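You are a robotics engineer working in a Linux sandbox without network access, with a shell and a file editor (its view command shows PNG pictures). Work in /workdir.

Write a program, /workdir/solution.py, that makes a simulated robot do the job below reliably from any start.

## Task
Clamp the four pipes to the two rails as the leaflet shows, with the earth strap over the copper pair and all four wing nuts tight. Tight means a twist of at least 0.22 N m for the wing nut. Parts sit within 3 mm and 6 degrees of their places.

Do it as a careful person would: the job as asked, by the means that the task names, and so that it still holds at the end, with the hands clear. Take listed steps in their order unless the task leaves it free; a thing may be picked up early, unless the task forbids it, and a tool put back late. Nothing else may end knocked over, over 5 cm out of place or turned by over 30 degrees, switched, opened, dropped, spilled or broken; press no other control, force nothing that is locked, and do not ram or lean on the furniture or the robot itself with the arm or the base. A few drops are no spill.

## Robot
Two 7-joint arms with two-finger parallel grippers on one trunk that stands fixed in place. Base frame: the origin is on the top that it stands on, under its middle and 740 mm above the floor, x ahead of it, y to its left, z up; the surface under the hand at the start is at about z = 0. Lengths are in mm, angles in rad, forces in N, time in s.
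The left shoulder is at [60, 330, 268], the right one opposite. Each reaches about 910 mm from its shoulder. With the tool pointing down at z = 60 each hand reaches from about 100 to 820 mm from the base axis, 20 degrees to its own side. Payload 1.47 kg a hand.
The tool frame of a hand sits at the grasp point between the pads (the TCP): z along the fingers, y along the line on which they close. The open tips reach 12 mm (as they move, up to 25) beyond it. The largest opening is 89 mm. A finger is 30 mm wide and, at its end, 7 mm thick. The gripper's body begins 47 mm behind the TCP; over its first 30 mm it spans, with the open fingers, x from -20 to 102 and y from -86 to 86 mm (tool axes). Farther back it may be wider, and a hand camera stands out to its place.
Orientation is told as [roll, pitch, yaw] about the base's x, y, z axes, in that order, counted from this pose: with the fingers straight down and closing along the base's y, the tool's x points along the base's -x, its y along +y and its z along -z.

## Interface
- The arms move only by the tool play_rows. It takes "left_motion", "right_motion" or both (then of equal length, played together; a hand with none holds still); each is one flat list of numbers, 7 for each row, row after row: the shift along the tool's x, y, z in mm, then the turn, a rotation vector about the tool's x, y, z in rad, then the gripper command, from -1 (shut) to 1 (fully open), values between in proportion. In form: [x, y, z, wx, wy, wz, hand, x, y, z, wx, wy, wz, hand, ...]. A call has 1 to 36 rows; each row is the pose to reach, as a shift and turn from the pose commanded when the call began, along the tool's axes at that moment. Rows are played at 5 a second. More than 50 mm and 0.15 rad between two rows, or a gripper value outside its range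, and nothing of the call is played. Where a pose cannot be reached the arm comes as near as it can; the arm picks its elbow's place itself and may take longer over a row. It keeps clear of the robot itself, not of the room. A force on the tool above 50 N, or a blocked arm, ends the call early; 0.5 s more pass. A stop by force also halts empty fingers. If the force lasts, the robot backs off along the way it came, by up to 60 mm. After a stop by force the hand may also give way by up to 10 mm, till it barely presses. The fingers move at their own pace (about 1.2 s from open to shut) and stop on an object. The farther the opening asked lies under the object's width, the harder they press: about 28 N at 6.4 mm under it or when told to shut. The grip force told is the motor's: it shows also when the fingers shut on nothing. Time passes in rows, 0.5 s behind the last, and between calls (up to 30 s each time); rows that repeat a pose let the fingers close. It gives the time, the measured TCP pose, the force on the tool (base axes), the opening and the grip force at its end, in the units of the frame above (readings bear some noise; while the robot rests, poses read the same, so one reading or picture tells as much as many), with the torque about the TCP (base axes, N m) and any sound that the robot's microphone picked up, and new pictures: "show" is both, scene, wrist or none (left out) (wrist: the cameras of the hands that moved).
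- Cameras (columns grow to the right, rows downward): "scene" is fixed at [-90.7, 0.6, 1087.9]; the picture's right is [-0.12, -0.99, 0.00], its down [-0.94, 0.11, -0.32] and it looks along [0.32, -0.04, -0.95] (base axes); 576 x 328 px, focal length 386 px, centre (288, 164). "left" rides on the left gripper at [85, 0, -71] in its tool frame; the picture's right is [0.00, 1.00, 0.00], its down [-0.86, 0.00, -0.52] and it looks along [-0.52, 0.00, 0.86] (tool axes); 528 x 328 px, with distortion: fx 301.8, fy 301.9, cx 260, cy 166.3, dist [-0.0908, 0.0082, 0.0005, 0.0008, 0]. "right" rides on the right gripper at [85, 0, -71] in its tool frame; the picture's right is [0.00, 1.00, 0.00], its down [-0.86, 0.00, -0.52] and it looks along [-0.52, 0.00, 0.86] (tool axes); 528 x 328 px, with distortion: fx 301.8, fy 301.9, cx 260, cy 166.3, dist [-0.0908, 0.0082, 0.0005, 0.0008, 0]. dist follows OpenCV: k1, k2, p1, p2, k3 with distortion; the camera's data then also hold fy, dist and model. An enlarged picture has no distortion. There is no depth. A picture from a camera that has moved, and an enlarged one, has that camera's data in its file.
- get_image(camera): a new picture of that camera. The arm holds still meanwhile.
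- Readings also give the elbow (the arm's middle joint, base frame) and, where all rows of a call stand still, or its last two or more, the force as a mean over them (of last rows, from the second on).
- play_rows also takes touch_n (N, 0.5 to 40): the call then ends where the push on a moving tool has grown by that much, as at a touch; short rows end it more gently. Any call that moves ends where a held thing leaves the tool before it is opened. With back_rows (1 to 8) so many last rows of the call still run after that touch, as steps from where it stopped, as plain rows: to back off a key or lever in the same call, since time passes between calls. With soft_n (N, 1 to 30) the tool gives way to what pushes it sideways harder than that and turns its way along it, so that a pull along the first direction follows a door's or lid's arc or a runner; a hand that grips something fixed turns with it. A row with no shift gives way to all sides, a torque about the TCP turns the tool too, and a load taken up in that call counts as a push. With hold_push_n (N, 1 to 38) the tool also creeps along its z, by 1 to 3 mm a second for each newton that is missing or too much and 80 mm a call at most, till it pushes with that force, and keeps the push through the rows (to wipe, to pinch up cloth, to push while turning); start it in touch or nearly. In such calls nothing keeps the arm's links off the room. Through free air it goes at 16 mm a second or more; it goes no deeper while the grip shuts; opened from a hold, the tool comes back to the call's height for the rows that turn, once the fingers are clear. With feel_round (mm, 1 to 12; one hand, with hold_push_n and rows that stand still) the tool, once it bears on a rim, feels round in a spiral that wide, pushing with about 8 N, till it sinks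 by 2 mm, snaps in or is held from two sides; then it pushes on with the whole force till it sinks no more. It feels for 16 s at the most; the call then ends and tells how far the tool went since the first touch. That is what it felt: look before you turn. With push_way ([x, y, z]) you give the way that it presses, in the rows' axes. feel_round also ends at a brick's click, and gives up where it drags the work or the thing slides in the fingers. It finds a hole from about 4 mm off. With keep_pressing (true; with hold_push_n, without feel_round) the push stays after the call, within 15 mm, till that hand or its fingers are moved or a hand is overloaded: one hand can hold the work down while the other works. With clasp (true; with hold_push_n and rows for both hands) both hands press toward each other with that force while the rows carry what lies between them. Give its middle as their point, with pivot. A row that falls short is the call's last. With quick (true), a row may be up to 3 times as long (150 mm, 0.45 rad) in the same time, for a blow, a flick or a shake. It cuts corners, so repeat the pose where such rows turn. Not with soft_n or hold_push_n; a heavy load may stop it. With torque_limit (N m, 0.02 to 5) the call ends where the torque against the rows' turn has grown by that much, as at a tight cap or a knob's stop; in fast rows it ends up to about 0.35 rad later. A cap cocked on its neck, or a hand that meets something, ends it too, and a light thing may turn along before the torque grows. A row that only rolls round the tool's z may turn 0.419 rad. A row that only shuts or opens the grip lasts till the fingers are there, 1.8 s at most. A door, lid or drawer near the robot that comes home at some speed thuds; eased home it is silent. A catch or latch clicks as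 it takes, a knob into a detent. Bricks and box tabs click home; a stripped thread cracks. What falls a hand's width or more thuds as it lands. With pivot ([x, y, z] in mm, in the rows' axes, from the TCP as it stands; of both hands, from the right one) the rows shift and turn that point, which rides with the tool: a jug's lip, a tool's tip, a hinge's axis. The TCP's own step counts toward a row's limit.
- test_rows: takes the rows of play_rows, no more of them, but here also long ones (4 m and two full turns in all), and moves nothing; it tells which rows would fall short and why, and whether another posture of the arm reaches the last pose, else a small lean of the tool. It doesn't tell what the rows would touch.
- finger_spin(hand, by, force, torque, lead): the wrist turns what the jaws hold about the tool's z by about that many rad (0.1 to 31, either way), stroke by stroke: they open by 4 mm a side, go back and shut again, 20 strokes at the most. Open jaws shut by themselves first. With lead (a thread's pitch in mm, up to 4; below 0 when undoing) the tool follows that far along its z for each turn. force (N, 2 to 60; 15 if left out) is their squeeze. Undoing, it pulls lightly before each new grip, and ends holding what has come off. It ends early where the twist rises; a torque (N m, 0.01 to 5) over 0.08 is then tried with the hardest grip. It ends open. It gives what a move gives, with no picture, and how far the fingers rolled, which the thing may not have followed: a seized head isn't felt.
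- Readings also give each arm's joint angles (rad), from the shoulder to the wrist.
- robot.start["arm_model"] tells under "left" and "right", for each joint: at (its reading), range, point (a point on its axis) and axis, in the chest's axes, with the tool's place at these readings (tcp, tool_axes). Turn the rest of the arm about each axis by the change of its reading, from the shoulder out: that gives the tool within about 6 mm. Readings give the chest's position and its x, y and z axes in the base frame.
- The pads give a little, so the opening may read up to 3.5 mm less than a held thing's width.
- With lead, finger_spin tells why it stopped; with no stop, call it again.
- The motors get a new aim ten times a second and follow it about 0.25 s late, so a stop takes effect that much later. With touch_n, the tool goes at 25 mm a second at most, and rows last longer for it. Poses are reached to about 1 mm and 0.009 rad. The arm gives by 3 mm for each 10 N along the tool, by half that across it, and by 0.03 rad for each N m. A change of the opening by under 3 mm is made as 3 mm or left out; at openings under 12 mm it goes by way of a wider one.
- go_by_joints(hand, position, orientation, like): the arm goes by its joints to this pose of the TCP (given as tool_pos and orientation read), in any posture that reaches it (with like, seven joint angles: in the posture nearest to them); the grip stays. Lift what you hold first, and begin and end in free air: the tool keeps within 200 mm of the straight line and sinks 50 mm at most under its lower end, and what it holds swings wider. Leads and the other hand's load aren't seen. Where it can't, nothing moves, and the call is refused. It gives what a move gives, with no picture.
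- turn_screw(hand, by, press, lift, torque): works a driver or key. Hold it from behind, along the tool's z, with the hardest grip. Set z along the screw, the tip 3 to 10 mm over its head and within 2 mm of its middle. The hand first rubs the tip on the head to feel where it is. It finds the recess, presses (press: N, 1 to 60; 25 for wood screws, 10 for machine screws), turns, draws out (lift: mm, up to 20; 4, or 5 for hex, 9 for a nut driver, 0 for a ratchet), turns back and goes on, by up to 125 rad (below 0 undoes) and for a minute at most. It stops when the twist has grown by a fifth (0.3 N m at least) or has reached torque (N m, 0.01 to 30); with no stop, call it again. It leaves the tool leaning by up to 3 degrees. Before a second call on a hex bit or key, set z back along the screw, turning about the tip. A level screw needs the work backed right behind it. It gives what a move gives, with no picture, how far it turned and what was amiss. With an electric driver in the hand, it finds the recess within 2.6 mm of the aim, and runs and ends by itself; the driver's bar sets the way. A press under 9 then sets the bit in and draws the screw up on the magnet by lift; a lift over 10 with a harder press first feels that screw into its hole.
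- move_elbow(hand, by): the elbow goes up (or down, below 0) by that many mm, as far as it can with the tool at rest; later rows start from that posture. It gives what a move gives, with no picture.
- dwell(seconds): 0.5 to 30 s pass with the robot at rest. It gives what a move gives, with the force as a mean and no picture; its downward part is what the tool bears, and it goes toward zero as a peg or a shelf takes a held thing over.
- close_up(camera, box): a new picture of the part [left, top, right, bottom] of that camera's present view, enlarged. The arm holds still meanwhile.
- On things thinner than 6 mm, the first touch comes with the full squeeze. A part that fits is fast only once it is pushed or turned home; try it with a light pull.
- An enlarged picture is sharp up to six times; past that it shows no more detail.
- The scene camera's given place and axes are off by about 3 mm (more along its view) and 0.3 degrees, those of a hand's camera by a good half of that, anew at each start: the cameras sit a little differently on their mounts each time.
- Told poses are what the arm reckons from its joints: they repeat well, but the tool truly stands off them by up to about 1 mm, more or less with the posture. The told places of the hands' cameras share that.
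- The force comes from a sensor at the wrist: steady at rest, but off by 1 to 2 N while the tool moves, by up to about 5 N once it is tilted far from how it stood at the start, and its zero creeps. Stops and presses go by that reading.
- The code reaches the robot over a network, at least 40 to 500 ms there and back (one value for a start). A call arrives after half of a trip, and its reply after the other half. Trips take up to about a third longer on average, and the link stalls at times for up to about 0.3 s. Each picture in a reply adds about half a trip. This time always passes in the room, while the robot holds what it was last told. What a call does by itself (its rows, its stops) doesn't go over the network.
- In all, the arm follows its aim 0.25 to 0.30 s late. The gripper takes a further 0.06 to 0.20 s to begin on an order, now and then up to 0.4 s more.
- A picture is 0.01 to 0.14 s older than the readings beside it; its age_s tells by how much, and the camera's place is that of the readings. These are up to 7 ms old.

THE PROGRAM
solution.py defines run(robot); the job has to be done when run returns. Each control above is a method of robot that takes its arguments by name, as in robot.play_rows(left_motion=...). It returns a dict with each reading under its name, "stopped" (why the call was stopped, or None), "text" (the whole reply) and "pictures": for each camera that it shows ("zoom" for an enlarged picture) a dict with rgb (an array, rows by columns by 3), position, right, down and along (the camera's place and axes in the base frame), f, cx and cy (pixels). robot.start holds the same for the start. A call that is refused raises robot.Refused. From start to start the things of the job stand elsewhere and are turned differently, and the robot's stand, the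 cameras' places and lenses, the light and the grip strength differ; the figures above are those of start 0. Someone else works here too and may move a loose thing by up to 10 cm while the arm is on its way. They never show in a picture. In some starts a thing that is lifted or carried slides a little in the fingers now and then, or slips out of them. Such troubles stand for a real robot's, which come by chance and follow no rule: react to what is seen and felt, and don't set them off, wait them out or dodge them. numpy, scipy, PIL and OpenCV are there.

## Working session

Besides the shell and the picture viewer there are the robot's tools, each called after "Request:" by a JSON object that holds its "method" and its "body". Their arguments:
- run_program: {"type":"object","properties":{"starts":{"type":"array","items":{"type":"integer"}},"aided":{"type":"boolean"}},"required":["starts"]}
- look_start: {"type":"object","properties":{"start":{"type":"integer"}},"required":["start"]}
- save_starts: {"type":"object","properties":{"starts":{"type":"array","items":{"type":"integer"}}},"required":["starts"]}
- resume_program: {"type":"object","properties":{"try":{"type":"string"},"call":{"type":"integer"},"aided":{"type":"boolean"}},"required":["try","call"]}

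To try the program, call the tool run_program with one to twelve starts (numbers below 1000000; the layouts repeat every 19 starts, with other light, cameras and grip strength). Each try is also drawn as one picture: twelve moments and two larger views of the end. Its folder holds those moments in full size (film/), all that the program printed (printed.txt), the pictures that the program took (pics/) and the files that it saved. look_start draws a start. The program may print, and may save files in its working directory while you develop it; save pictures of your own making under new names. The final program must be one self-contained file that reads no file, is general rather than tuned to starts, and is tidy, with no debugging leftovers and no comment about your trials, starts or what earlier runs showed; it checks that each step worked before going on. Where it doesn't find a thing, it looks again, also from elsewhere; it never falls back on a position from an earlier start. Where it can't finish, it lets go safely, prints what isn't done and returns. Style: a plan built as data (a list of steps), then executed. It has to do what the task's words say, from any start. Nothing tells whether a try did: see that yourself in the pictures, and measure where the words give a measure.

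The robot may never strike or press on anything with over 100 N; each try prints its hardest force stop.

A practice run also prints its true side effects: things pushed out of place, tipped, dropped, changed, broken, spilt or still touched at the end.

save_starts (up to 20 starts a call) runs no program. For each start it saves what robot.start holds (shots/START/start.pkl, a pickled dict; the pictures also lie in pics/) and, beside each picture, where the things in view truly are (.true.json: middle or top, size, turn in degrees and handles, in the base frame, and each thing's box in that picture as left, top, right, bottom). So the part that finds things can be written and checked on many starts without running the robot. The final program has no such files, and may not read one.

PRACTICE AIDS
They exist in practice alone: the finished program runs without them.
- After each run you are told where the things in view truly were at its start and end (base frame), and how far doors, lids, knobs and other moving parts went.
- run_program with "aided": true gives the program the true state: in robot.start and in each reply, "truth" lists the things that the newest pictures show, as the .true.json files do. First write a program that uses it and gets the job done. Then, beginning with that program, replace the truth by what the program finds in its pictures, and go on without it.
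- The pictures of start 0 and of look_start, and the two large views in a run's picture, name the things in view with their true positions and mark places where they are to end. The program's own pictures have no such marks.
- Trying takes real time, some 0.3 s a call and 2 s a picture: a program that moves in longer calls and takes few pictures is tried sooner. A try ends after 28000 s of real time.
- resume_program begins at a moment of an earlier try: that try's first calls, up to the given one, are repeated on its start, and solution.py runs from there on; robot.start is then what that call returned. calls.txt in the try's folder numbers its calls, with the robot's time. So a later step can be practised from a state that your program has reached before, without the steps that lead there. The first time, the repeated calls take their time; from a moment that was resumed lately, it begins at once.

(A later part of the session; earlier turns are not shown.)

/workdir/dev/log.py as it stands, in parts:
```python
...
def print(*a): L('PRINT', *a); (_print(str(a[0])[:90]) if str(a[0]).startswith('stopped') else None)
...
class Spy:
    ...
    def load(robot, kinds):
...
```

```bash
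cd /workdir; sed -n 330,600p src/i_job.py; cat src/j_plan.py dev/log.py
```

```text
THREAD_PITCH, THREAD_START, TIGHT = 1.25, 5, 0.36


def rolled(tool, angle, step, sinking=0.0):
    """Poses that turn the tool clockwise in steps of so many degrees, and go down by so much for each turn."""
    angles = np.linspace(0, angle, int(np.ceil(abs(angle) / step)) + 1)[1:]
    return [tool @ shift(z=sinking * a / 360) @ turn('z', a) for a in angles]


def come_over(place, arm, step, tool, height):
    """Bring the hand to this height over a pose from which it can do the step; tells whether it got there."""
    if arm.could(tool) and place.move(arm, raised(tool, height)):
        turning = rolled(tool, SECTOR, 20) if step.kind is NUT else []
        if arm.can(arm.line(tool) + turning):
            return True
    place.refused.append((arm, tool))
    return False


def hover(place, arm, step, height):
    """Bring the load to this height over its seat; gives the seat, turned as the load is."""
    for _, tool in place.seat_poses(arm, step, arm.load, headroom=-2.5)[:8]:
        if come_over(place, arm, step, tool, height):
            return tool @ arm.load.place
    raise Trouble(f"the {arm.side} hand doesn't get to the seat")


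def sight_studs(place, arm, step, seat):
    """The seat, moved to where the camera sees the studs from both sides of the load."""
    tips, tool = moved(place.plates[arm], step.studs), seat @ inverse(arm.load.place)
    above = raised(tool, step.entry + 25)
    shifts = []
    for tip, side in zip(tips[[0, -1]], (1, -1)):
        eye = (above @ CAMERA)[:3, 3]
        ray = tool[:3, :3] @ (-0.17, 0.22 * side, 1)
        view = shift(*(tip - ray * (tip[2] - eye[2]) / ray[2] - eye)) @ above
        if place.room.space().fits_hand(view, arm.load.grip.width, 6, 6, arm.load) and arm.can(arm.line(view)):
            arm.go(view)
            found, shown = find_stud_end(arm.photo_of(tip[None], 12), tip)
            if shown > 0.45:
                shifts.append(found - tip)
    return shift(*np.mean(shifts, 0)) @ seat if shifts else seat


def over_seat(arm, seat):
    return arm.carried[2, 3] - seat[2, 3]


def lower(arm, seat, height, to=-3, step=4):
    """Come over the seat at this height, and go on down until the load touches something."""
    tool = seat @ inverse(arm.load.place)
    arm.play(arm.line(raised(tool, height + 14)) + [raised(tool, height + h) for h in (7, 2, 0, 0)])
    arm.go(raised(tool, to), step, touch_n=4)


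def check_hold(place, arm, seat):
    """Make sure that the load still lies in the fingers as it did."""
    place.measure_load(arm)
    error = between(seat, arm.carried)
    if np.linalg.norm(error[:2]) > 2.5 or np.degrees(np.linalg.norm(error[3:])) > 3:
        raise Trouble(f'the {arm.load.kind.name} has shifted in the fingers')


def slip_on(place, arm, step):
    """Slip a saddle, a top or the strap over its studs."""
    seat = sight_studs(place, arm, step, hover(place, arm, step, step.entry + 40))
    place.measure_load(arm)
    lower(arm, seat, step.entry + 4)
    for push in (6, 12):
        if over_seat(arm, seat) > 1.5:
            check_hold(place, arm, seat)
        if over_seat(arm, seat) > 1.5:
            arm.press([arm.aim] * 3, push, feel_round=4)
    if over_seat(arm, seat) > 2.5:
        raise Trouble(f'the {step.kind.name} stays {over_seat(arm, seat):.0f} mm over its seat')
    confirm(place, arm, step, seat)


def lay_in(place, arm, step):
    """Lay a pipe in the grooves of its saddles."""
    seat = hover(place, arm, step, 75)
    lower(arm, seat, 38, to=-4)
    for push in (6, 9):
        if over_seat(arm, seat) > 1.5:
            arm.go(raised(arm.aim, -over_seat(arm, seat) - 3), 4, touch_n=push)
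    if over_seat(arm, seat) > 15:
        raise Trouble(f'the {step.kind.name} stays {over_seat(arm, seat):.0f} mm over its seat')
    confirm(place, arm, step, seat)


def confirm(place, arm, step, seat):
    """Let go, and see whether the part sits."""
    shape, part = step.kind.shape, place.let_go(arm, RELEASE)
    place.room.loose.append(part)
    look = look_pose(arm.aim, shape, seat)
    if arm.can(arm.line(look)):
        arm.go(look)
    picture = arm.photo_of(moved(seat, shape.corners), 8)
    others = picture.shown(place.room.things(without=part))
    starts, slack = [seat, part.place], (2, 2, 1, 0.5, 0.5, 2)
    if step.kind in PIPES:
        starts, slack = [seat @ shift(x) for x in (0, -5, 5, -10, 10)], (3, 0.3, 0.05, 0.01, 0.01, 0.3)
    part.place, borne = max((fit([picture], shape, start, slack, 3, seat[:3, :3], others) for start in starts),
                            key=lambda result: result[1])
    error = between(seat, part.place)
    if borne < 0.45 or np.linalg.norm(error[:3]) > 2.7 or np.degrees(np.linalg.norm(error[4:])) > 4.5:
        raise Trouble(f"the {step.kind.name} doesn't sit right")
    place.room.loose.remove(part)
    place.room.mounted.append(part)


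def start_nut(place, arm, step):
    """Set a wing nut on its stud, and turn it until the thread holds it against a pull."""
    seat = sight_studs(place, arm, step, hover(place, arm, step, step.entry + 40))
    place.measure_load(arm)
    lower(arm, seat, step.entry + 4, to=step.entry - THREAD_START - 3, step=1.5)
    if over_seat(arm, seat) > step.entry - THREAD_START + 1.5:
        check_hold(place, arm, seat)
        arm.press([arm.aim] * 3, 5, feel_round=3)
    axis = shift(*arm.carried[:2, 3])
    arm.press([axis @ turn('z', -angle) @ inverse(axis) @ arm.aim for angle in range(8, 121, 8)], 4)
    if over_seat(arm, seat) > step.entry - 2 or not arm.go(raised(arm.aim, 6), 0.7, touch_n=6):
        raise Trouble("the wing nut doesn't catch the thread")
    place.room.mounted.append(place.let_go(arm, 20))


def find_nut(place, arm, nut, seat):
    """Measure how far a nut on its stud is turned and how high it stands."""
    picture = arm.photo_of(moved(seat, NUT.shape.corners), 14)
    others = picture.shown(place.room.things(without=nut))
    starts = search(picture, NUT.shape, [raised(seat @ turn('z', yaw), height) for yaw in range(0, 180, 6)
                                         for height in np.arange(0, 9.1, 1.5)], 0, 3)
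    found, borne = max((fit([picture], NUT.shape, start, (0.05, 1, 2, 0.1, 0.1, 5), 2.5, seat[:3, :3], others)
                        for start in starts), key=lambda result: result[1])
    if borne < 0.55:
        raise Trouble("the wing nut doesn't show on its stud")
    nut.place = found


def grip_wings(arm, path):
    """Follow the path with open fingers, and shut them on the wings."""
    if arm.play(path + path[-1:] * 2, [SPIN_OPENING] * (len(path) + 1) + [0]) or not 2 < arm.opening < 6.5:
        raise Trouble("the fingers don't get hold of the wings")


def turn_down(arm, first, height, idle):
    """Turn a nut that stands so far over its seat until it is tight, by strokes that begin near the pose first."""
    def room():
        return SECTOR + 20 - (heading(first) - heading(arm.aim) + 20) % 360

    for _ in range(24):
        angle = room()
        path = rolled(arm.aim, angle, 20 if height > 2.5 else 8, THREAD_PITCH * (arm.aim[2, 3] > first[2, 3] + 0.6))
        if arm.play(path + path[-1:] * 2, torque_limit=0.15):
            for _ in range(int(room() / 2.5) + 1):
                arm.play(rolled(arm.aim, 2.5, 2.5) * 2)
                if arm.torque[2] - idle > TIGHT:
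                    return
        height -= THREAD_PITCH * angle / 360
        centred = shift(*np.clip(arm.force[:2] / 13, -1, 1)) @ arm.aim
        grip_wings(arm, [centred, *rolled(centred, -180, 23)])
    raise Trouble("the wing nut doesn't get tight")


def tighten(place, step):
    """Turn a wing nut down its stud until it is tight."""
    seat = place.room.fixtures[-1][1] @ step.seat
    nut = min((part for part in place.room.mounted if part.kind is NUT), key=lambda part: distance(part.place, seat))
    grasp = Load(NUT, inverse(downward((0, 0, step.entry + 2.5 + tip_length(4)), 0)), WING_FLATS)
    place.room.mounted.remove(nut)
    options = [(cost + 2 * (distance(arm.aim, tool) > 150), arm, tool)
               for arm in place.arms for cost, tool in place.seat_poses(arm, step, grasp)]
    place.room.mounted.append(nut)
    for _, arm, first in sorted(options, key=lambda option: option[0]):
        if come_over(place, arm, step, first, 35):
            break
    else:
        raise Trouble('no hand gets at the wing nut')
    place.refused.append((arm, first))
    seat = first @ grasp.place
    arm.set_grip(SPIN_OPENING + 10)
    find_nut(place, arm, nut, seat)
    height, idle = nut.place[2, 3] - seat[2, 3], arm.torque[2]
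    tool = shift(*(nut.place - seat)[:2, 3], max(0, height - 2)) @ first
    try:
        if arm.go(tool, 5, touch_n=4):
            raise Trouble('the fingers met something on the way to the wings')
        grip_wings(arm, [tool, *rolled(tool, (heading(seat) - heading(nut.place) + 10) % 180 - 10, 23)])
        turn_down(arm, first, height, idle)
    finally:
        arm.set_grip(SPIN_OPENING + 10)
        arm.go(raised(arm.aim, 35), 25)
    find_nut(place, arm, nut, pose(seat[:3, 3], arm.aim[:3, :3]) @ LEVEL)
    if nut.place[2, 3] > seat[2, 3] + 3:
        raise Trouble('the wing nut binds before it is down')
# ---------------------------------------------------------------------------------------------
# The plan
# ---------------------------------------------------------------------------------------------

ATTEMPTS = 16


@dataclass
class Step:
    """A part to mount, with its seat and the tips of its studs in the plate's axes."""
    name: str
    kind: Kind
    work: callable
    seat: np.ndarray
    studs: tuple = ()
    yaws: tuple = (0, 180)
    lean: float = 22
    fetch: bool = True

    @property
    def entry(self):
        """How far over its seat the part meets the studs."""
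        return self.studs[0][2] - self.seat[2, 3]


def make_plan():
    """The steps in the leaflet's order."""
    saddles, pipes, tops, straps, nuts = [], [], [], [], []
    for saddle, top, (y, tip), offset, pair in ((SMALL_SADDLE, SMALL_TOP, SMALL_STUD, 21, (HOT_PIPE, COLD_PIPE)),
                                                (LARGE_SADDLE, LARGE_TOP, LARGE_STUD, 26, (WASTE_PIPE, WASTE_PIPE))):
        axis = RAIL_TOP - KEY_DEPTH + saddle.shape.high[2] + 0.7
        face = axis + 0.7 + top.shape.high[2]
        studs = [(x, y, tip) for x in RAILS]
        for pipe, side, where in zip(pair, (1, -1), ('left', 'right')):
            pipes.append(Step(f'{pipe.name} in the {where} grooves', pipe, lay_in, shift(0, y + side * offset, axis)))
        if saddle is SMALL_SADDLE:
            straps.append(Step('earth strap over the copper pair', STRAP, slip_on, shift(0, y, face), studs))
            face += STRAP_THICKNESS
        for x, stud, rail in zip(RAILS, studs, ('near', 'far')):
            across = shift(x, y) @ turn('z', 90)
            saddles.append(Step(f'{saddle.name} on the {rail} rail', saddle, slip_on,
                                raised(across, RAIL_TOP - KEY_DEPTH), [stud]))
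            tops.append(Step(f'{top.name} on the {rail} rail', top, slip_on, raised(across, axis + 0.7), [stud]))
            nuts.append(Step(f'wing nut on the {rail} {top.name}', NUT, start_nut, shift(x, y, face), [stud],
                             yaws=range(0, 360, 15), lean=4))
            nuts.append(replace(nuts[-1], name=f'{nuts[-1].name} tight', work=tighten, fetch=False))
    return saddles + pipes + tops + straps + nuts


def user_of(place, step):
    """The arm that is best placed for the step's seat."""
    return min(place.plates, key=lambda arm: abs(arm.radius(moved(place.plates[arm], step.seat[:3, 3])) - 450))


def carry_out(place, step):
    """Do one step; after trouble look again and try anew."""
    missing, mountings = None, 0
    for _ in range(ATTEMPTS):
        try:
            if not step.fetch:
                return step.work(place, step)
            arm = next((arm for arm in place.arms if arm.load), None)
            if arm:
                place.lift_clear(arm)
            else:
                if missing is not None:
                    near, missing = missing, None
                    place.search(step.kind, near)
                part = place.choose(step)
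                grasp = place.approach(step, part)
                place.pick(part, grasp)
                arm, mountings = grasp.arm, 3 * grasp.direct
            if mountings:
                mountings -= 1
                return step.work(place, arm, step)
            place.set_down(arm, user_of(place, step))
        except Trouble as trouble:
            print(f'{step.name}: {trouble}')
            missing = trouble.near if isinstance(trouble, Missing) else None
    raise Trouble(f'gave up after {ATTEMPTS} attempts')


def run(robot):
    plan = make_plan()
    place = Workplace(robot, [step.kind for step in plan if step.fetch])
    try:
        place.survey()
        while plan:
            carry_out(place, plan[0])
            print('done:', plan.pop(0).name)
    except Trouble as trouble:
        print(f'stopped: {trouble}')
        print('not done:', '; '.join(step.name for step in plan))
    for arm in place.arms:
        place.withdraw(arm)


# ---- development instrumentation ----
import pickle, time as _time
np.set_printoptions(precision=1, suppress=True, linewidth=220)
_S = dict(clock=0, n=0, truth=[], last=None)
_print = print
_LOG = open('log.txt', 'w', buffering=1)
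def L(*a): _print(f"[{_S['clock']:.0f}|{_S['n']}]", *a, file=_LOG)
def print(*a): L('PRINT', *a); (_print(str(a[0])[:90]) if str(a[0]).startswith('stopped') else None)
def P(T): return f"{T[:3,3]} b{heading(T):.0f} l{lean(T):.0f}"
def six(v): return np.r_[v[:3], np.degrees(v[3:])]
class Spy:
    def __init__(s, r): s.r = r; s.start = r.start; s.Refused = r.Refused
    def __getattr__(s, n):
        def f(**k):
            _S['n'] += 1
            try: d = getattr(s.r, n)(**k)
            except s.Refused as e:
                (L('   REFUSED', n, str(e)[:150]) if 'found no way' not in str(e) else None); raise
            _S['clock'] = d.get('clock', _S['clock']); _S['last'] = d
            if d.get('truth'):
                t = d['truth']; _S['truth'] = t.get('things', t) if isinstance(t, dict) else t
            ex = [l for l in d['text'].split('\n') if l and not l.startswith(('left_', 'right_', 'clock', 'chest'))]
            if n == 'test_rows':
                if 'every row is' not in d['text']: L('   test', ' '.join(ex)[:300])
            elif n != 'close_up':
                side = k.get('hand') or ('left' if 'left_motion' in k else 'right')
                o = {a: b for a, b in k.items() if a in ('touch_n', 'hold_push_n', 'torque_limit', 'feel_round')}
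                ex = [e.replace('the force on the tool changed by as much as was asked','touch').replace('stopped in row','st').split('; the ')[0][:100] for e in ex if 'joints allow' not in e and 'stops so far' not in e]
                if o or ex or VERBOSE: L('   ', n[:4], side[0], o or '', np.array(d[side+'_tool_pos']), 'F', np.array(d[side+'_ft_force']), 'Tz', d[side+'_torque'][2], 'w', d[side+'_opening'], 'q7', d[side+'_joint angles'][6], ex or '')
            return d
        return f
VERBOSE = False
_pics = []
def _wrap(owner, name, before=None, after=None):
    g = owner[name] if isinstance(owner, dict) else getattr(owner, name)
    static = not isinstance(owner, dict) and isinstance(owner.__dict__[name], staticmethod)
    def f(*a, **k):
        b = before(*a, **k) if before else None
        r = g(*a, **k)
        if after: after(r, b, *a, **k)
        return r
    if isinstance(owner, dict): owner[name] = f
    else: setattr(owner, name, staticmethod(f) if static else f)
def _true(kind, p):
    c = [t for t in _S['truth'] if t['name'].split()[0] == kind.name.split()[0] and t['name'].split()[-1] == kind.name.split()[-1]]
    if not c: return ''
    t = min(c, key=lambda t: np.linalg.norm(p-t['centre'])); return f"true {p-t['centre']} y{t['yaw']} t{t['tilt']}"
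def _shot(r, b, arm, *a, **k):
    _S['pic'] = r; _pics.append(dict(n=_S['n'], side=arm.side, pic=_S['last']['pictures']['zoom'], opening=arm.opening, mount=arm.mount, load=arm.load and (arm.load.kind.name, arm.load.place)))
def _draw(tag, shape, place, others=()):
    p = _S['pic']; im = p.rgb.copy()
    for u, v in p.pixels(outline(p, shape, place, others)[0]): cv2.circle(im, (int(u*8), int(v*8)), 6, (255, 0, 255), -1, cv2.LINE_AA, 3)
    _pics[-1].update(tag=tag, place=place); cv2.imwrite(f"v{_S['n']:04d}_{tag}.jpg", im[:, :, ::-1])
_wrap(Arm, 'photo', after=_shot)
_wrap(Workplace, 'calibrate', after=lambda r, b, s, arm: L('cal', arm.side, six(between(np.eye(4), arm.mount)), P(s.plates[arm]) if arm in s.plates else None))
_wrap(Workplace, 'survey', after=lambda r, b, s: L('survey', '; '.join(f"{p.kind.name} {p.middle[:2].round()} {p.quality:.2f}" for p in sorted(s.room.loose, key=lambda p: (p.kind.name, -p.quality)))))
def _ins(r, b, s, arm, part): L('inspect', part.kind.name, part.middle, 'moved', part.middle-b, f'q{part.quality:.2f} up{part.place[2,2]:.2f}', _true(part.kind, part.middle)); _draw('insp', part.kind.shape, part.place)
_wrap(Workplace, 'inspect', lambda s, arm, part: part.middle, _ins)
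_wrap(Workplace, 'pick', lambda s, part, g: L('PICK', part.kind.name, g.arm.side, 'w', g.grip.width, P(g.tool), f'cost {g.cost:.1f}', 'direct' if g.direct else 'relay'))
def _ml(r, b, arm): L('  load', six(between(b, arm.load.place)), f'borne {r:.2f} w{arm.opening}', _true(arm.load.kind, moved(arm.tool@arm.load.place, arm.load.kind.shape.middle))); _draw('load', arm.load.kind.shape, _S['pic'].tool@arm.load.place)
_wrap(Workplace, 'measure_load', lambda arm: arm.load.place, _ml)
_wrap(Workplace, 'search', lambda s, kind, near: L('SEARCH', kind.name, near), lambda r, b, s, kind, near: L('found', [(p.middle.round().tolist(), round(p.quality, 2), round(float(p.place[2,2]), 1)) for p in s.room.loose if p.kind is kind]))
_wrap(Workplace, 'set_down', after=lambda r, b, s, arm, *a: L('SET DOWN', s.room.loose[-1].middle))
_wrap(Workplace, 'send', after=lambda r, b, s, arm, goal: r or L('  NO WAY', arm.side, P(goal), 'from', P(arm.aim), arm.joints.tolist()))
def _fit(r, b, pictures, shape, place, *a, **k):
    _S['fit'] = r
STUD_END = Shape([mark(circle(3.15, 0, 0, 0)), block((0, 1), span(1), (-30, -29), OTHER, False)], 1)
def _st(r, b, picture, tip): L('  stud', r[0]-tip, f'{r[1]:.2f}'); _draw('stud', STUD_END, shift(*r[0]))
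_wrap(globals(), 'find_stud_end', after=_st)
_wrap(globals(), 'fit', after=_fit)
def _cf(r, b, place, arm, step, seat):
    p = place.room.mounted[-1]; L('  confirm', six(between(seat, p.place)), f"{_S['fit'][1]:.2f}", _true(p.kind, moved(seat, p.kind.shape.middle))); _draw('conf', p.kind.shape, p.place)
_wrap(globals(), 'confirm', lambda place, arm, step, seat: L(f'  seated {over_seat(arm, seat):.1f}', arm.force), _cf)
_wrap(globals(), 'lower', after=lambda r, b, arm, seat, h, **k: L('  lowered', f'over {over_seat(arm, seat):.1f} (from {h:.1f})', (arm.carried-seat)[:2,3]))
def _fn(r, b, place, arm, nut, seat): L('  nut', six(between(seat, nut.place)), f"{_S['fit'][1]:.2f}", _true(NUT, nut.middle)); _draw('nut', NUT.shape, nut.place)
_wrap(globals(), 'find_nut', after=_fn)
import io, base64, zlib
def _named():
    d = {k: v for k, v in globals().items() if isinstance(v, (Kind, Shape))}
    d.update({k+'.shape': v.shape for k, v in d.items() if isinstance(v, Kind)})
    d.update({f'{k.name}.g{i}': g for k, gs in GRIPS.items() for i, g in enumerate(gs)})
    return d
def _save(r, b, place, step):
    names = {id(v): k for k, v in _named().items()}
    class Pk(pickle.Pickler):
        def persistent_id(s, o): return 'robot' if isinstance(o, Spy) else (o.__name__ if isinstance(o, type) and o.__name__ in globals() and globals()[o.__name__] is o and not o.__module__.startswith(('scipy', 'numpy')) else names.get(id(o)))
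    place.done = getattr(place, 'done', len(place.room.mounted) - 1) + 1
    place.room.key = place.room.last_space = None
    f = io.BytesIO(); Pk(f).dump((place, _S['n']))
    open(f'state{place.done:02d}_{_S["n"]}.bin', 'wb').write(base64.b64encode(zlib.compress(f.getvalue())))
_wrap(globals(), 'carry_out', after=_save)
def _resume(text):
    global Workplace, make_plan
    mp, W = make_plan, Workplace
    def load(robot, kinds):
        names = {**globals(), **_named(), 'robot': robot, 'Workplace': W}
        class Un(pickle.Unpickler):
            def persistent_load(s, k): return names[k]
        place, _S['n'] = Un(io.BytesIO(zlib.decompress(base64.b64decode(text)))).load()
        W.survey = lambda s: None
        for a in place.arms: a.chain.clockwise = np.sign(a.chain.axes[6] @ a.chain.tool[:3, 2])
        place.kinds = kinds; del _S['plan'][:getattr(place, 'done', len(place.room.mounted))]
        globals()['Workplace'] = W
        return place
    def plan(): _S['plan'] = mp(); return _S['plan']
    Workplace, make_plan = load, plan
_run = run
def run(robot):
    try: _run(Spy(robot))
    finally:
        L('END cpu', _time.process_time()); _print('end', _S['clock'], _S['n'])
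        if KEEP: pickle.dump(_pics, open('pics.pkl', 'wb'))
KEEP = True
```

```bash
cd /workdir; cat tmp/lg.sh tmp/rep.py tmp/res.sh tmp/st.py; tmp/lg.sh 033_start17 815 900 230
```

```text
#!/bin/bash
# lg.sh RUN from to [width]
awk -F'[|\\]]' -v a=$2 -v b=$3 '$2>=a && $2<=b' /workdir/runs/$1/log.txt | sed 's/     play//; s/ hand would fall short//; s/(1 is at the shoulder)//; s/another posture of the arm reaches the last pose/ALT/; s/no clear posture reaches the last pose from here/NOALT/; s/ (\(right\|left\) hand)//' | cut -c1-${4:-170}
import sys,glob,re,collections
for d in sorted(glob.glob(f'/workdir/runs/{sys.argv[1]}_*')):
    try: t=open(d+'/log.txt').read().split('\n')
    except: print(d,'no log');continue
    done=sum('PRINT done' in l for l in t)
    print('==',d.split('/')[-1],'done',done,t[-2][:40],'picks',sum('PICK' in l for l in t),'noway',sum('NO WAY' in l for l in t),'search',sum('SEARCH' in l for l in t),'feel',sum('feel_round' in l for l in t))
    c=collections.OrderedDict()
    for l in t:
        if 'PRINT' in l and 'PRINT done' not in l and 'PRINT not done' not in l:
            k,m=l.split(' PRINT ',1); c.setdefault(m[:120],[]).append(k)
    for m,k in c.items(): print('  ',k[0],m,f'x{len(k)}' if len(k)>1 else '')
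#!/bin/bash
# tmp/res.sh RUN NN : append resume from state NN of that run; prints the call number
f=$(ls /workdir/runs/$1/state$2_*.bin); echo "_resume('$(cat $f)')" >> /workdir/solution.py; echo call $(basename $f .bin | cut -d_ -f2)
"""offline: load a saved state.  place,plan=state('033_start13',3)"""
import glob,pickle,io,zlib,base64,sys
import __main__ as M
src=''.join(open(f).read()+'\n\n' for f in sorted(glob.glob('/workdir/src/[a-z]_*.py')))
exec(compile(src,'sol','exec'),M.__dict__)
G=M.__dict__
G['np'].set_printoptions(precision=1,suppress=True,linewidth=200)
def named():
    d = {k: v for k, v in G.items() if isinstance(v, (G['Kind'], G['Shape']))}
    d.update({k+'.shape': v.shape for k, v in d.items() if isinstance(v, G['Kind'])})
    d.update({f'{k.name}.g{i}': g for k, gs in G['GRIPS'].items() for i, g in enumerate(gs)})
    return d
def state(run,n):
    names={**G,**named(),'robot':None}
    class Un(pickle.Unpickler):
        def persistent_load(s,k): return names[k]
    f=glob.glob(f'/workdir/runs/{run}/state{n:02d}_*.bin')[0]
    return Un(io.BytesIO(zlib.decompress(base64.b64decode(open(f).read())))).load()[0],G['make_plan']()
def P(T): return f"{T[:3,3]} b{G['heading'](T):.0f} l{G['lean'](T):.0f}"
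def pics(run): return pickle.load(open(f'/workdir/runs/{run}/pics.pkl','rb'))
[1255|815] r {'torque_limit': 0.15} [ 274.9 -466.3  116.6] F [-1.3  3.2  0.8] Tz 0.03 w 4.0 q7 1.316 ['hardest press of base, trunk or arm so far: 70 N']
[1260|816] r  [ 274.8 -466.2  116.1] F [-1.5  1.8 -0.2] Tz 0.0 w 4.0 q7 -1.41 ['hardest press of base, trunk or arm so far: 70 N']
[1266|817] r {'torque_limit': 0.15} [ 274.7 -466.5  115.3] F [ 1.4 -0.4 -0.2] Tz 0.0 w 4.0 q7 1.311 ['hardest press of base, trunk or arm so far: 70 N']
[1272|818] r  [ 275.  -466.4  117. ] F [-1.7  1.8  2.3] Tz 0.01 w 4.0 q7 -1.4 ['hardest press of base, trunk or arm so far: 70 N']
[1277|819] r {'torque_limit': 0.15} [ 274.8 -466.6  116.5] F [ 0.1  0.7 -0.3] Tz 0.03 w 4.0 q7 1.314 ['hardest press of base, trunk or arm so far: 70 N']
[1282|820] r  [ 275.1 -466.   115.9] F [-0.9  1.1 -0.1] Tz 0.02 w 4.0 q7 -1.398 ['hardest press of base, trunk or arm so far: 70 N']
[1283|821] r {'torque_limit': 0.15} [ 275.1 -466.1  115.9] F [-0.4  1.   0.2] Tz -0.07 w 4.0 q7 -1.197 ['hardest press of base, trunk or arm so far: 70 N', 'st 3: the torque grew by the amount asked']
[1284|822] r  [ 275.2 -466.1  115.9] F [-0.4  0.  -0.1] Tz 0.16 w 4.0 q7 -1.166 ['hardest press of base, trunk or arm so far: 70 N']
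[1285|823] r  [ 275.2 -466.1  115.9] F [-0.2  0.3 -0.4] Tz 0.18 w 4.0 q7 -1.127 ['hardest press of base, trunk or arm so far: 70 N']
[1286|824] r  [ 275.2 -466.2  115.9] F [0.4 0.8 0. ] Tz 0.25 w 4.0 q7 -1.091 ['hardest press of base, trunk or arm so far: 70 N']
[1287|825] r  [ 275.2 -466.2  115.9] F [ 0.7  0.4 -0.3] Tz 0.22 w 4.0 q7 -1.051 ['hardest press of base, trunk or arm so far: 70 N']
[1288|826] r  [ 275.2 -466.2  115.9] F [ 0.6  0.1 -0.3] Tz 0.3 w 4.0 q7 -1.014 ['hardest press of base, trunk or arm so far: 70 N']
[1289|827] r  [ 275.2 -466.2  115.9] F [ 0.  -0.1 -0.3] Tz 0.29 w 4.0 q7 -0.97 ['hardest press of base, trunk or arm so far: 70 N']
[1290|828] r  [ 275.3 -466.2  115.9] F [ 1.2  0.2 -0.2] Tz 0.36 w 4.0 q7 -0.935 ['hardest press of base, trunk or arm so far: 70 N']
[1291|829] r  [ 275.3 -466.2  115.9] F [ 1.3  0.4 -0.4] Tz 0.42 w 4.3 q7 -0.897 ['hardest press of base, trunk or arm so far: 70 N']
[1293|830] r  [ 275.2 -466.3  115.8] F [-0.1  0.5 -0.3] Tz 0.0 w 59.5 q7 -0.888 ['hardest press of base, trunk or arm so far: 70 N']
[1294|831] r  [ 274.8 -465.7  150.8] F [-0.1  0.2 -0.3] Tz 0.0 w 59.5 q7 -0.885 ['hardest press of base, trunk or arm so far: 70 N']
[1294|832]   nut [-0.   0.4 -1.9 -0.  -0.   1. ] 0.28 true [-1.5 -1.5 -0.8] y13.0 t0
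[1294|832] PRINT done: wing nut on the near large top tight
[1296|834]     go_b r  [ 222.  -517.3  107.5] F [ 0.   0.5 -0.5] Tz 0.0 w 59.5 q7 -1.112 ['hardest press of base, trunk or arm so far: 70 N']
[1296|835] inspect wing nut [ 228.1 -514.6    6.7] moved [ 1.8  1.3 -0. ] q0.79 up-0.17 true [-0.9  0.4 -0.3] y55.0 t100
[1296|836] PICK wing nut right w 31.7 [ 220.1 -519.7   28.4] b16 l0 cost 15.9 relay
[1298|837] r  [ 222.3 -517.3  107.7] F [ 0.   0.5 -0.4] Tz 0.0 w 40.9 q7 -1.108 ['hardest press of base, trunk or arm so far: 70 N']
[1299|838] r  [ 220.3 -520.    63.7] F [ 0.   0.1 -0.4] Tz 0.0 w 40.9 q7 -1.147 ['hardest press of base, trunk or arm so far: 70 N']
[1301|839] r {'touch_n': 2} [ 220.4 -519.7   24.5] F [ 0.   0.2 -0.3] Tz 0.0 w 40.9 q7 -1.141 ['hardest press of base, trunk or arm so far: 70 N']
[1302|840] r  [ 220.4 -519.4   25.6] F [ 0.   0.4 -0.4] Tz 0.0 w 40.9 q7 -1.141 ['hardest press of base, trunk or arm so far: 70 N']
[1303|841] r  [ 220.3 -519.4   25.6] F [0.1 0.6 0. ] Tz 0.0 w 31.3 q7 -1.141 ['hardest press of base, trunk or arm so far: 70 N']
[1305|842] r  [ 220.8 -519.8   75.5] F [-0.2  0.3 -0.4] Tz 0.0 w 0.0 q7 -1.136 ['hardest press of base, trunk or arm so far: 70 N', 'st 4: the held thing left the tool']
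[1305|842] PRINT wing nut on the far large top: the wing nut slipped out of the fingers
[1305|842] SEARCH wing nut [ 220.8 -519.8   75.5]
[1306|843]     go_b r  [ 207.6 -530.9  236.1] F [ 0.2  0.2 -0.2] Tz 0.0 w 0.0 q7 -1.901 ['hardest press of base, trunk or arm so far: 70 N']
[1306|844] found [([28.0, 32.0, 7.0], np.float64(0.47), -0.2), ([340.0, 221.0, 7.0], np.float64(0.38), -0.2), ([27.0, -32.0, 7.0], np.float64(0.5), -0.2), ([-1.0, -49.0, 7.0], np.float64(0.48), -0.2), ([400.0, 252.0, 7.0], np.floa
[1306|844] SEARCH wing nut [ 338.9 -411.7    0. ]
[1308|845]     go_b r  [ 279.1 -461.4  226.3] F [ 0.3  0.2 -0.4] Tz 0.01 w 0.0 q7 -1.841 ['hardest press of base, trunk or arm so far: 70 N']
[1311|847]     go_b r  [ 322.2 -412.1  239.5] F [ 0.1  0.3 -0.4] Tz -0.01 w 0.0 q7 -0.424 ['hardest press of base, trunk or arm so far: 70 N']
[1316|849]     go_b r  [ 378.1 -479.3  226.8] F [ 0.3  0.2 -0.6] Tz 0.02 w 0.0 q7 -2.738 ['hardest press of base, trunk or arm so far: 70 N']
[1323|851]     go_b r  [ 377.6 -345.   226.7] F [ 0.   0.9 -0.6] Tz 0.02 w 0.0 q7 2.433 ['hardest press of base, trunk or arm so far: 70 N']
[1326|853]     go_b r  [ 380.  -480.8  226.3] F [-0.5  0.7 -0.7] Tz 0.05 w 0.0 q7 2.393 ['hardest press of base, trunk or arm so far: 70 N']
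[1329|855]     go_b r  [ 333.3 -214.6  226.1] F [ 0.   0.5 -0.7] Tz -0.01 w 0.0 q7 2.52 ['hardest press of base, trunk or arm so far: 70 N']
[1332|857]     go_b r  [ 537.2 -455.3  243.4] F [-0.1  0.6 -0.4] Tz -0.01 w 0.0 q7 1.656 ['hardest press of base, trunk or arm so far: 70 N']
[1334|859]     go_b r  [ 511.5 -225.9  254.1] F [-0.1  0.5 -0.4] Tz -0.02 w 0.0 q7 1.768 ['hardest press of base, trunk or arm so far: 70 N']
[1334|860] found [([28.0, 32.0, 7.0], np.float64(0.47), -0.2), ([340.0, 221.0, 7.0], np.float64(0.38), -0.2), ([27.0, -32.0, 7.0], np.float64(0.5), -0.2), ([-1.0, -49.0, 7.0], np.float64(0.48), -0.2), ([400.0, 252.0, 7.0], np.floa
[1334|860] PRINT wing nut on the far large top: no wing nut is to be had
[1334|860] SEARCH wing nut [ 338.9 -411.7    0. ]
[1339|861]     go_b r  [ 325.6 -335.6  226.2] F [ 0.   0.5 -0.3] Tz -0.01 w 0.0 q7 1.983 ['hardest press of base, trunk or arm so far: 70 N']
[1343|863]     go_b r  [ 321.9 -412.2  239.2] F [ 0.2  0.4 -0.4] Tz -0.02 w 0.0 q7 -0.422 ['hardest press of base, trunk or arm so far: 70 N']
[1348|865]     go_b r  [ 378.  -478.7  226.8] F [ 0.2  0.6 -0.5] Tz 0.04 w 0.0 q7 -2.74 ['hardest press of base, trunk or arm so far: 70 N']
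[1355|867]     go_b r  [ 377.5 -344.6  226.7] F [-0.4  0.4 -0.5] Tz 0.04 w 0.0 q7 2.433 ['hardest press of base, trunk or arm so far: 70 N']
[1358|869]     go_b r  [ 379.2 -481.8  227.2] F [ 0.1  1.  -0.7] Tz 0.05 w 0.0 q7 2.393 ['hardest press of base, trunk or arm so far: 70 N']
[1361|871]     go_b r  [ 333.4 -215.8  226.7] F [-0.3  1.  -0.1] Tz 0.02 w 0.0 q7 2.517 ['hardest press of base, trunk or arm so far: 70 N']
[1364|873]     go_b r  [ 536.8 -456.   243.2] F [-0.2  0.5 -0.6] Tz 0.0 w 0.0 q7 1.656 ['hardest press of base, trunk or arm so far: 70 N']
[1366|875]     go_b r  [ 511.4 -224.4  253.9] F [-0.1  0.4 -0.4] Tz -0.02 w 0.0 q7 1.766 ['hardest press of base, trunk or arm so far: 70 N']
[1370|877]     go_b r  [ 162.9 -505.3  223.6] F [ 0.   0.7 -0.7] Tz 0.05 w 0.0 q7 2.318 ['hardest press of base, trunk or arm so far: 70 N']
[1375|879]     go_b r  [ 130.3 -699.9  380. ] F [ 0.1  0.4 -0.5] Tz 0.0 w 0.0 q7 0.01 ['hardest press of base, trunk or arm so far: 70 N']
[1377|880]     go_b l  [537.  322.2 325.7] F [-1.  -0.1  0.4] Tz 0.04 w 55.5 q7 0.939 ['hardest press of base, trunk or arm so far: 70 N']
[1380|886]     go_b l  [551.5 380.2 326.7] F [-0.9  0.2  0.5] Tz 0.02 w 55.2 q7 0.944 ['hardest press of base, trunk or arm so far: 70 N']
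[1383|887]     go_b l  [ 197.6 -144.8  326.8] F [-0.8  0.2  0.2] Tz 0.02 w 55.5 q7 1.881 ['hardest press of base, trunk or arm so far: 70 N']
[1385|893]     go_b l  [ 280.1 -112.6  326.4] F [-0.9  0.1  0.3] Tz 0.01 w 55.2 q7 1.885 ['hardest press of base, trunk or arm so far: 70 N']
[1386|894]     go_b l  [ 197.1 -145.2  326.2] F [-0.8 -0.1  0.3] Tz 0.02 w 55.2 q7 1.881 ['hardest press of base, trunk or arm so far: 70 N']
[1386|895]   NO WAY left [ 169.1 -225.3  253. ] b40 l15 from [ 197.  -145.   326.7] b34 l0 [1.091, 0.052, 0.206, 1.698, -0.012, 1.391, 1.881]
[1388|900]     go_b l  [ 288.5 -108.5  327.1] F [-1.3  0.2  0.6] Tz 0.01 w 55.5 q7 1.887 ['hardest press of base, trunk or arm so far: 70 N']
```

```bash
cd /workdir; grep -n "hardest press" runs/033_start17/log.txt | head -3 | cut -c1-250; n=$(grep -m1 "hardest press" runs/033_start17/log.txt | cut -d'|' -f2 | cut -d']' -f1); tmp/lg.sh 033_start17 $((n-25)) $((n+6)) 250; grep -c "hardest press" runs/03*/log.txt; sed -n "$((n-3)),$((n+1))p" runs/033_start17/calls.txt | cut -c1-300
```

```text
192:[570|477]     play r {'touch_n': 3} [ 309.  -763.5   47.1] F [ 0.7  0.4 -0.2] Tz -0.11 w 38.8 q7 -0.117 ['the right forearm leant on something, up to 54 N', 'hardest press of base, trunk or arm so far: 54 N', 'st 14 (right hand): the arm was bloc
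193:[571|478]     play r  [ 308.8 -762.1   88.8] F [ 0.7  0.5 -0.3] Tz -0.11 w 38.8 q7 -0.04 ['hardest press of base, trunk or arm so far: 54 N']
194:[572|479]     go_b r  [ 309.  -723.2   73.9] F [ 0.8  0.1 -0.2] Tz -0.08 w 38.8 q7 -0.166 ['hardest press of base, trunk or arm so far: 54 N']
[536|452]   stud [0. 0. 0.] 0.68
[536|453]   load [-0.3 -0.  -0.2  0.   0.   0. ] borne 0.84 w22.0 true [-1.1 -1.3  0.1] y-180.0 t1
[540|455] r {'touch_n': 4} [ 338.6 -349.4   97. ] F [0.  0.3 0.6] Tz 0.0 w 22.0 q7 -0.065 ['st 6: touch']
[540|455]   lowered over -0.8 (from 18.9) [-0.   0.1]
[540|455]   seated -0.8 [0.  0.3 0.6]
[544|460]   confirm [-0.7 -0.5 -1.2  0.1  0.4  0.2] 0.74 true [ 0.1 -1.   1.4] y-180.0 t0
[544|460] PRINT done: earth strap over the copper pair
[549|463] inspect wing nut [  78.  -738.7    6.7] moved [ 1.6  0.1 -0. ] q0.79 up-0.18 true [-1.   0.3 -0.3] y-66.0 t100
[549|464] PICK wing nut right w 39 [  70.  -742.3   24.7] b-156 l0 cost 6.2 relay
[555|467] r {'touch_n': 4} [  69.6 -742.2   24.7] F [ 0.2  0.6 -0.3] Tz 0.01 w 48.0 q7 1.152 
[559|470]   load [-0.3  0.  -1.6 -1.  -0.2 -0.1] borne 0.95 w38.8 true [-1.   0.2 -0.1] y-66.0 t99
[570|477] r {'touch_n': 3} [ 309.  -763.5   47.1] F [ 0.7  0.4 -0.2] Tz -0.11 w 38.8 q7 -0.117 ['the right forearm leant on something, up to 54 N', 'hardest press of base, trunk or arm so far: 54 N', 'st 14: the arm was blocked (forearm on something 
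[571|478] r  [ 308.8 -762.1   88.8] F [ 0.7  0.5 -0.3] Tz -0.11 w 38.8 q7 -0.04 ['hardest press of base, trunk or arm so far: 54 N']
[572|479]     go_b r  [ 309.  -723.2   73.9] F [ 0.8  0.1 -0.2] Tz -0.08 w 38.8 q7 -0.166 ['hardest press of base, trunk or arm so far: 54 N']
[573|481] r  [ 308.7 -723.    64.1] F [ 0.6  0.4 -0.3] Tz -0.09 w 38.8 q7 -0.182 ['hardest press of base, trunk or arm so far: 54 N']
[576|482] r {'touch_n': 3} [ 308.4 -723.6   37.4] F [ 0.7  0.4 -0.1] Tz -0.11 w 38.8 q7 -0.22 ['the right forearm leant on something, up to 15 N', 'hardest press of base, trunk or arm so far: 54 N', 'st 11: the arm was blocked (forearm on something o
[576|483] r  [ 309.2 -722.6   88.9] F [ 0.4  0.4 -0.4] Tz -0.08 w 38.8 q7 -0.134 ['the right forearm leant on something, up to 9 N', 'hardest press of base, trunk or arm so far: 54 N']
runs/030_start2/log.txt:0
runs/031_start2/log.txt:0
runs/032_start2/log.txt:0
runs/033_start13/log.txt:0
runs/033_start14/log.txt:0
runs/033_start15/log.txt:0
runs/033_start16/log.txt:0
runs/033_start17/log.txt:1087
runs/033_start18/log.txt:62
474 564.9 s go_by_joints
475 565.0 s test_rows
476 565.8 s play_rows
477 569.9 s play_rows
478 570.8 s play_rows
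```

```bash
cd /workdir; grep -n "leant" runs/033_start1[78]/log.txt | cut -c1-420; tmp/lg.sh 033_start17 483 500 220; ls runs/033_start17/film | head -20; grep -n -i "true\|press\|side" runs/033_start17/printed.txt | head
```

```text
runs/033_start17/log.txt:192:[570|477]     play r {'touch_n': 3} [ 309.  -763.5   47.1] F [ 0.7  0.4 -0.2] Tz -0.11 w 38.8 q7 -0.117 ['the right forearm leant on something, up to 54 N', 'hardest press of base, trunk or arm so far: 54 N', 'st 14 (right hand): the arm was blocked (forearm on something outside)']
runs/033_start17/log.txt:196:[576|482]     play r {'touch_n': 3} [ 308.4 -723.6   37.4] F [ 0.7  0.4 -0.1] Tz -0.11 w 38.8 q7 -0.22 ['the right forearm leant on something, up to 15 N', 'hardest press of base, trunk or arm so far: 54 N', 'st 11 (right hand): the arm was blocked (forearm on something outside)']
runs/033_start17/log.txt:197:[576|483]     play r  [ 309.2 -722.6   88.9] F [ 0.4  0.4 -0.4] Tz -0.08 w 38.8 q7 -0.134 ['the right forearm leant on something, up to 9 N', 'hardest press of base, trunk or arm so far: 54 N']
runs/033_start17/log.txt:200:[582|487]     play r {'touch_n': 3} [ 349.  -723.9   48.5] F [ 0.9  0.4 -0.2] Tz -0.13 w 38.8 q7 -0.154 ['the right forearm leant on something, up to 70 N', 'hardest press of base, trunk or arm so far: 70 N', 'st 13 (right hand): the arm was blocked (forearm on something outside)']
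runs/033_start17/log.txt:204:[589|492]     play r {'touch_n': 3} [ 348.2 -684.3   50.2] F [ 0.9  0.3 -0.2] Tz -0.1 w 38.8 q7 -0.223 ['the right forearm leant on something, up to 56 N', 'hardest press of base, trunk or arm so far: 70 N', 'st 12 (right hand): the arm was blocked (forearm on something outside)']
runs/033_start18/log.txt:301:[1551|889]     play r {'touch_n': 3} [ 508.3 -562.3   32.5] F [ 0.9 -0.1  0.4] Tz -0.06 w 38.9 q7 0.065 ['the right wrist leant on something, up to 55 N', 'hardest press of base, trunk or arm so far: 55 N', 'st 14 (right hand): the arm was blocked (hand on something outside)']
runs/033_start18/log.txt:302:[1552|890]     play r  [ 508.3 -562.4   32.4] F [1.  0.  0.6] Tz -0.08 w 55.5 q7 0.065 ['the right wrist leant on something, up to 9 N', 'hardest press of base, trunk or arm so far: 55 N']
[576|483] r  [ 309.2 -722.6   88.9] F [ 0.4  0.4 -0.4] Tz -0.08 w 38.8 q7 -0.134 ['the right forearm leant on something, up to 9 N', 'hardest press of base, trunk or arm so far: 54 N']
[578|484]     go_b r  [ 348.9 -723.8   74.4] F [0.6 0.4 0.1] Tz -0.07 w 38.8 q7 -0.115 ['hardest press of base, trunk or arm so far: 54 N']
[578|486] r  [ 348.4 -723.1   63.8] F [ 0.7  0.2 -0.1] Tz -0.08 w 38.8 q7 -0.133 ['hardest press of base, trunk or arm so far: 54 N']
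[582|487] r {'touch_n': 3} [ 349.  -723.9   48.5] F [ 0.9  0.4 -0.2] Tz -0.13 w 38.8 q7 -0.154 ['the right forearm leant on something, up to 70 N', 'hardest press of base, trunk or arm so far: 70 N', 'st 13: the arm was 
[583|488] r  [ 349.4 -722.7   89.2] F [ 0.8  0.4 -0.2] Tz -0.11 w 38.8 q7 -0.087 ['hardest press of base, trunk or arm so far: 70 N']
[584|489]     go_b r  [ 348.8 -683.3   74.3] F [ 0.8  0.2 -0.2] Tz -0.08 w 38.8 q7 -0.192 ['hardest press of base, trunk or arm so far: 70 N']
[585|491] r  [ 348.7 -683.5   63.7] F [ 0.7  0.2 -0.3] Tz -0.08 w 38.8 q7 -0.204 ['hardest press of base, trunk or arm so far: 70 N']
[589|492] r {'touch_n': 3} [ 348.2 -684.3   50.2] F [ 0.9  0.3 -0.2] Tz -0.1 w 38.8 q7 -0.223 ['the right forearm leant on something, up to 56 N', 'hardest press of base, trunk or arm so far: 70 N', 'st 12: the arm was b
[590|493] r  [ 348.9 -682.6   89.3] F [ 0.6  0.1 -0.4] Tz -0.06 w 38.8 q7 -0.171 ['hardest press of base, trunk or arm so far: 70 N']
[591|494]     go_b r  [ 350.4 -684.2   74.9] F [ 0.5  0.2 -0.2] Tz -0.06 w 38.8 q7 -0.15 ['hardest press of base, trunk or arm so far: 70 N']
[592|496] r  [ 349.7 -683.8   65.1] F [ 0.6  0.4 -0.2] Tz -0.1 w 38.8 q7 -0.166 ['hardest press of base, trunk or arm so far: 70 N']
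[596|497] r {'touch_n': 3} [ 350.  -683.7   29. ] F [0.7 0.3 0.9] Tz -0.11 w 38.8 q7 -0.211 ['hardest press of base, trunk or arm so far: 70 N', 'st 14: touch']
[597|498] r  [ 350.  -683.7   28.9] F [0.6 0.4 0. ] Tz -0.09 w 54.2 q7 -0.211 ['hardest press of base, trunk or arm so far: 70 N']
[598|499] r  [ 350.2 -683.6   79.3] F [ 0.6  0.4 -0.2] Tz -0.1 w 54.2 q7 -0.141 ['hardest press of base, trunk or arm so far: 70 N']
[598|499] SET DOWN [ 360.1 -690.    10.6]
00_0s.png
01_85s.png
02_141s.png
03_295s.png
04_565s.png
05_865s.png
06_1072s.png
07_1468s.png
08_2011s.png
09_2606s.png
10_2893s.png
11_3303s.png
```

View /workdir/runs/033_start17/film/04_565s.png

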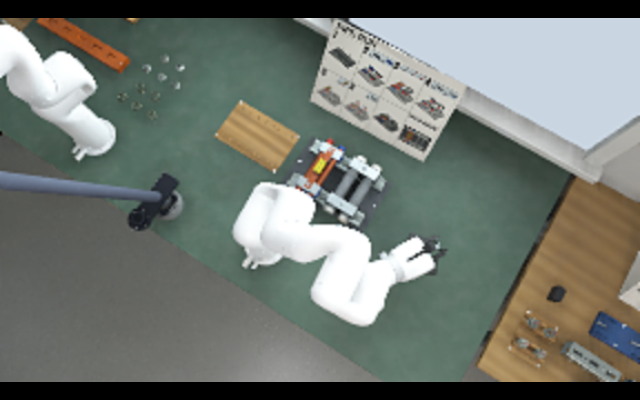

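```bash
cd /workdir; ls runs/033_start17 | grep -v '^v0\|^v1\|^state' ; tmp/lg.sh 033_start18 875 895 260; python3 - <<'E'
import json
for s in (17,18):
    d=json.load(open(f'/workdir/shots/{s}/pics/000_scene.true.json')) if __import__('os').path.exists(f'/workdir/shots/{s}/pics/000_scene.true.json') else None
    import glob
    f=glob.glob(f'/workdir/shots/{s}/**/*scene.true.json',recursive=True)[0]
    d=json.load(open(f)); t=d['things'] if isinstance(d,dict) else d
    for x in t: print(s,{k:v for k,v in x.items() if k in('name','centre','size','yaw','top')})
E
```

```text
calls.txt
film
film.png
log.txt
pics
pics.pkl
printed.txt
solution.py
[1527|875] PICK wing nut right w 39 [ 403.2 -459.1   24.7] b-73 l0 cost 6.4 relay
[1533|878] r {'touch_n': 2} [ 403.  -459.5   24.1] F [ 0.4 -0.1  1. ] Tz -0.01 w 46.2 q7 0.925 ['st 8: touch']
[1538|882]   load [ 0.3 -0.5 -1.3 -0.9  0.2  0.1] borne 0.71 w38.9 true [ 0.6  1.2 -1.2] y14.0 t99
[1551|889] r {'touch_n': 3} [ 508.3 -562.3   32.5] F [ 0.9 -0.1  0.4] Tz -0.06 w 38.9 q7 0.065 ['the right wrist leant on something, up to 55 N', 'hardest press of base, trunk or arm so far: 55 N', 'st 14: the arm was blocked (hand on something outside)']
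[1552|890] r  [ 508.3 -562.4   32.4] F [1.  0.  0.6] Tz -0.08 w 55.5 q7 0.065 ['the right wrist leant on something, up to 9 N', 'hardest press of base, trunk or arm so far: 55 N']
[1554|891] r  [ 508.1 -561.8   82.2] F [0.9 0.  0.6] Tz -0.08 w 55.5 q7 0.045 ['hardest press of base, trunk or arm so far: 55 N']
[1554|891] SET DOWN [ 520.3 -570.4   10.6]
[1556|893]     go_b r  [ 508.  -562.2  170.1] F [ 0.8 -0.1  0.6] Tz -0.07 w 55.5 q7 -0.014 ['hardest press of base, trunk or arm so far: 55 N']
[1558|894]     go_b r  [ 581.1 -580.3  112.8] F [1.1 0.  0.4] Tz -0.02 w 55.5 q7 -0.691 ['hardest press of base, trunk or arm so far: 55 N']
[1561|895]     go_b r  [ 517.6 -574.7  170.1] F [ 0.8 -0.3  0.5] Tz -0.01 w 55.5 q7 -1.534 ['hardest press of base, trunk or arm so far: 55 N']
17 {'name': 'small clamp saddle', 'centre': [453.0, -598.0, 11.0], 'size': [76.0, 30.0, 22.0], 'yaw': 4.0}
17 {'name': 'small clamp top', 'centre': [465.0, -743.0, 11.0], 'size': [76.0, 30.0, 21.0], 'yaw': -166.0}
17 {'name': 'hot copper pipe', 'centre': [340.0, -197.0, 17.0], 'size': [22.0, 22.0, 200.0], 'yaw': -90.0}
17 {'name': 'small clamp saddle', 'centre': [226.0, -641.0, 11.0], 'size': [76.0, 30.0, 22.0], 'yaw': -19.0}
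17 {'name': 'small clamp top', 'centre': [311.0, -684.0, 11.0], 'size': [76.0, 30.0, 21.0], 'yaw': -106.0}
17 {'name': 'cold copper pipe', 'centre': [340.0, -147.0, 17.0], 'size': [22.0, 22.0, 200.0], 'yaw': -90.0}
17 {'name': 'large clamp saddle', 'centre': [57.0, -519.0, 14.0], 'size': [96.0, 30.0, 27.0], 'yaw': -43.0}
17 {'name': 'large clamp top', 'centre': [158.0, -835.0, 13.0], 'size': [96.0, 30.0, 26.0], 'yaw': -68.0}
17 {'name': 'waste pipe', 'centre': [340.0, -92.0, 22.0], 'size': [32.0, 32.0, 200.0], 'yaw': -90.0}
17 {'name': 'large clamp saddle', 'centre': [329.0, -795.0, 14.0], 'size': [96.0, 30.0, 27.0], 'yaw': 110.0}
17 {'name': 'large clamp top', 'centre': [426.0, -888.0, 13.0], 'size': [96.0, 30.0, 26.0], 'yaw': -26.0}
17 {'name': 'waste pipe', 'centre': [340.0, -31.0, 22.0], 'size': [32.0, 32.0, 200.0], 'yaw': -90.0}
17 {'name': 'earth strap', 'centre': [175.0, -62.0, 10.0], 'size': [152.0, 22.0, 20.0], 'yaw': -74.0}
17 {'name': 'wing nut', 'centre': [229.0, -515.0, 7.0], 'size': [39.0, 17.0, 21.0], 'yaw': 55.0}
17 {'name': 'wing nut', 'centre': [79.0, -739.0, 7.0], 'size': [39.0, 17.0, 21.0], 'yaw': -66.0}
18 {'name': 'small clamp saddle', 'centre': [80.0, -181.0, 11.0], 'size': [76.0, 30.0, 22.0], 'yaw': -139.0}
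18 {'name': 'small clamp top', 'centre': [367.0, -466.0, 11.0], 'size': [76.0, 30.0, 21.0], 'yaw': 119.0}
18 {'name': 'hot copper pipe', 'centre': [340.0, 3.0, 17.0], 'size': [22.0, 22.0, 200.0], 'yaw': -90.0}
18 {'name': 'small clamp saddle', 'centre': [212.0, -173.0, 11.0], 'size': [76.0, 30.0, 22.0], 'yaw': 66.0}
18 {'name': 'small clamp top', 'centre': [484.0, -654.0, 11.0], 'size': [76.0, 30.0, 21.0], 'yaw': -87.0}
18 {'name': 'cold copper pipe', 'centre': [340.0, 53.0, 17.0], 'size': [22.0, 22.0, 200.0], 'yaw': -90.0}
18 {'name': 'large clamp saddle', 'centre': [274.0, -531.0, 14.0], 'size': [96.0, 30.0, 27.0], 'yaw': 104.0}
18 {'name': 'large clamp top', 'centre': [522.0, -549.0, 13.0], 'size': [96.0, 30.0, 26.0], 'yaw': 97.0}
18 {'name': 'waste pipe', 'centre': [340.0, 108.0, 22.0], 'size': [32.0, 32.0, 200.0], 'yaw': -90.0}
18 {'name': 'large clamp saddle', 'centre': [226.0, -406.0, 14.0], 'size': [96.0, 30.0, 27.0], 'yaw': -45.0}
18 {'name': 'large clamp top', 'centre': [366.0, -603.0, 13.0], 'size': [96.0, 30.0, 26.0], 'yaw': 153.0}
18 {'name': 'waste pipe', 'centre': [340.0, 169.0, 22.0], 'size': [32.0, 32.0, 200.0], 'yaw': -90.0}
18 {'name': 'earth strap', 'centre': [74.0, 149.0, 10.0], 'size': [152.0, 22.0, 20.0], 'yaw': 106.0}
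18 {'name': 'wing nut', 'centre': [194.0, -90.0, 7.0], 'size': [39.0, 17.0, 21.0], 'yaw': -22.0}
18 {'name': 'wing nut', 'centre': [267.0, -44.0, 7.0], 'size': [39.0, 17.0, 21.0], 'yaw': 169.0}
18 {'name': 'wing nut', 'centre': [36.0, -464.0, 7.0], 'size': [39.0, 17.0, 21.0], 'yaw': 143.0}
```

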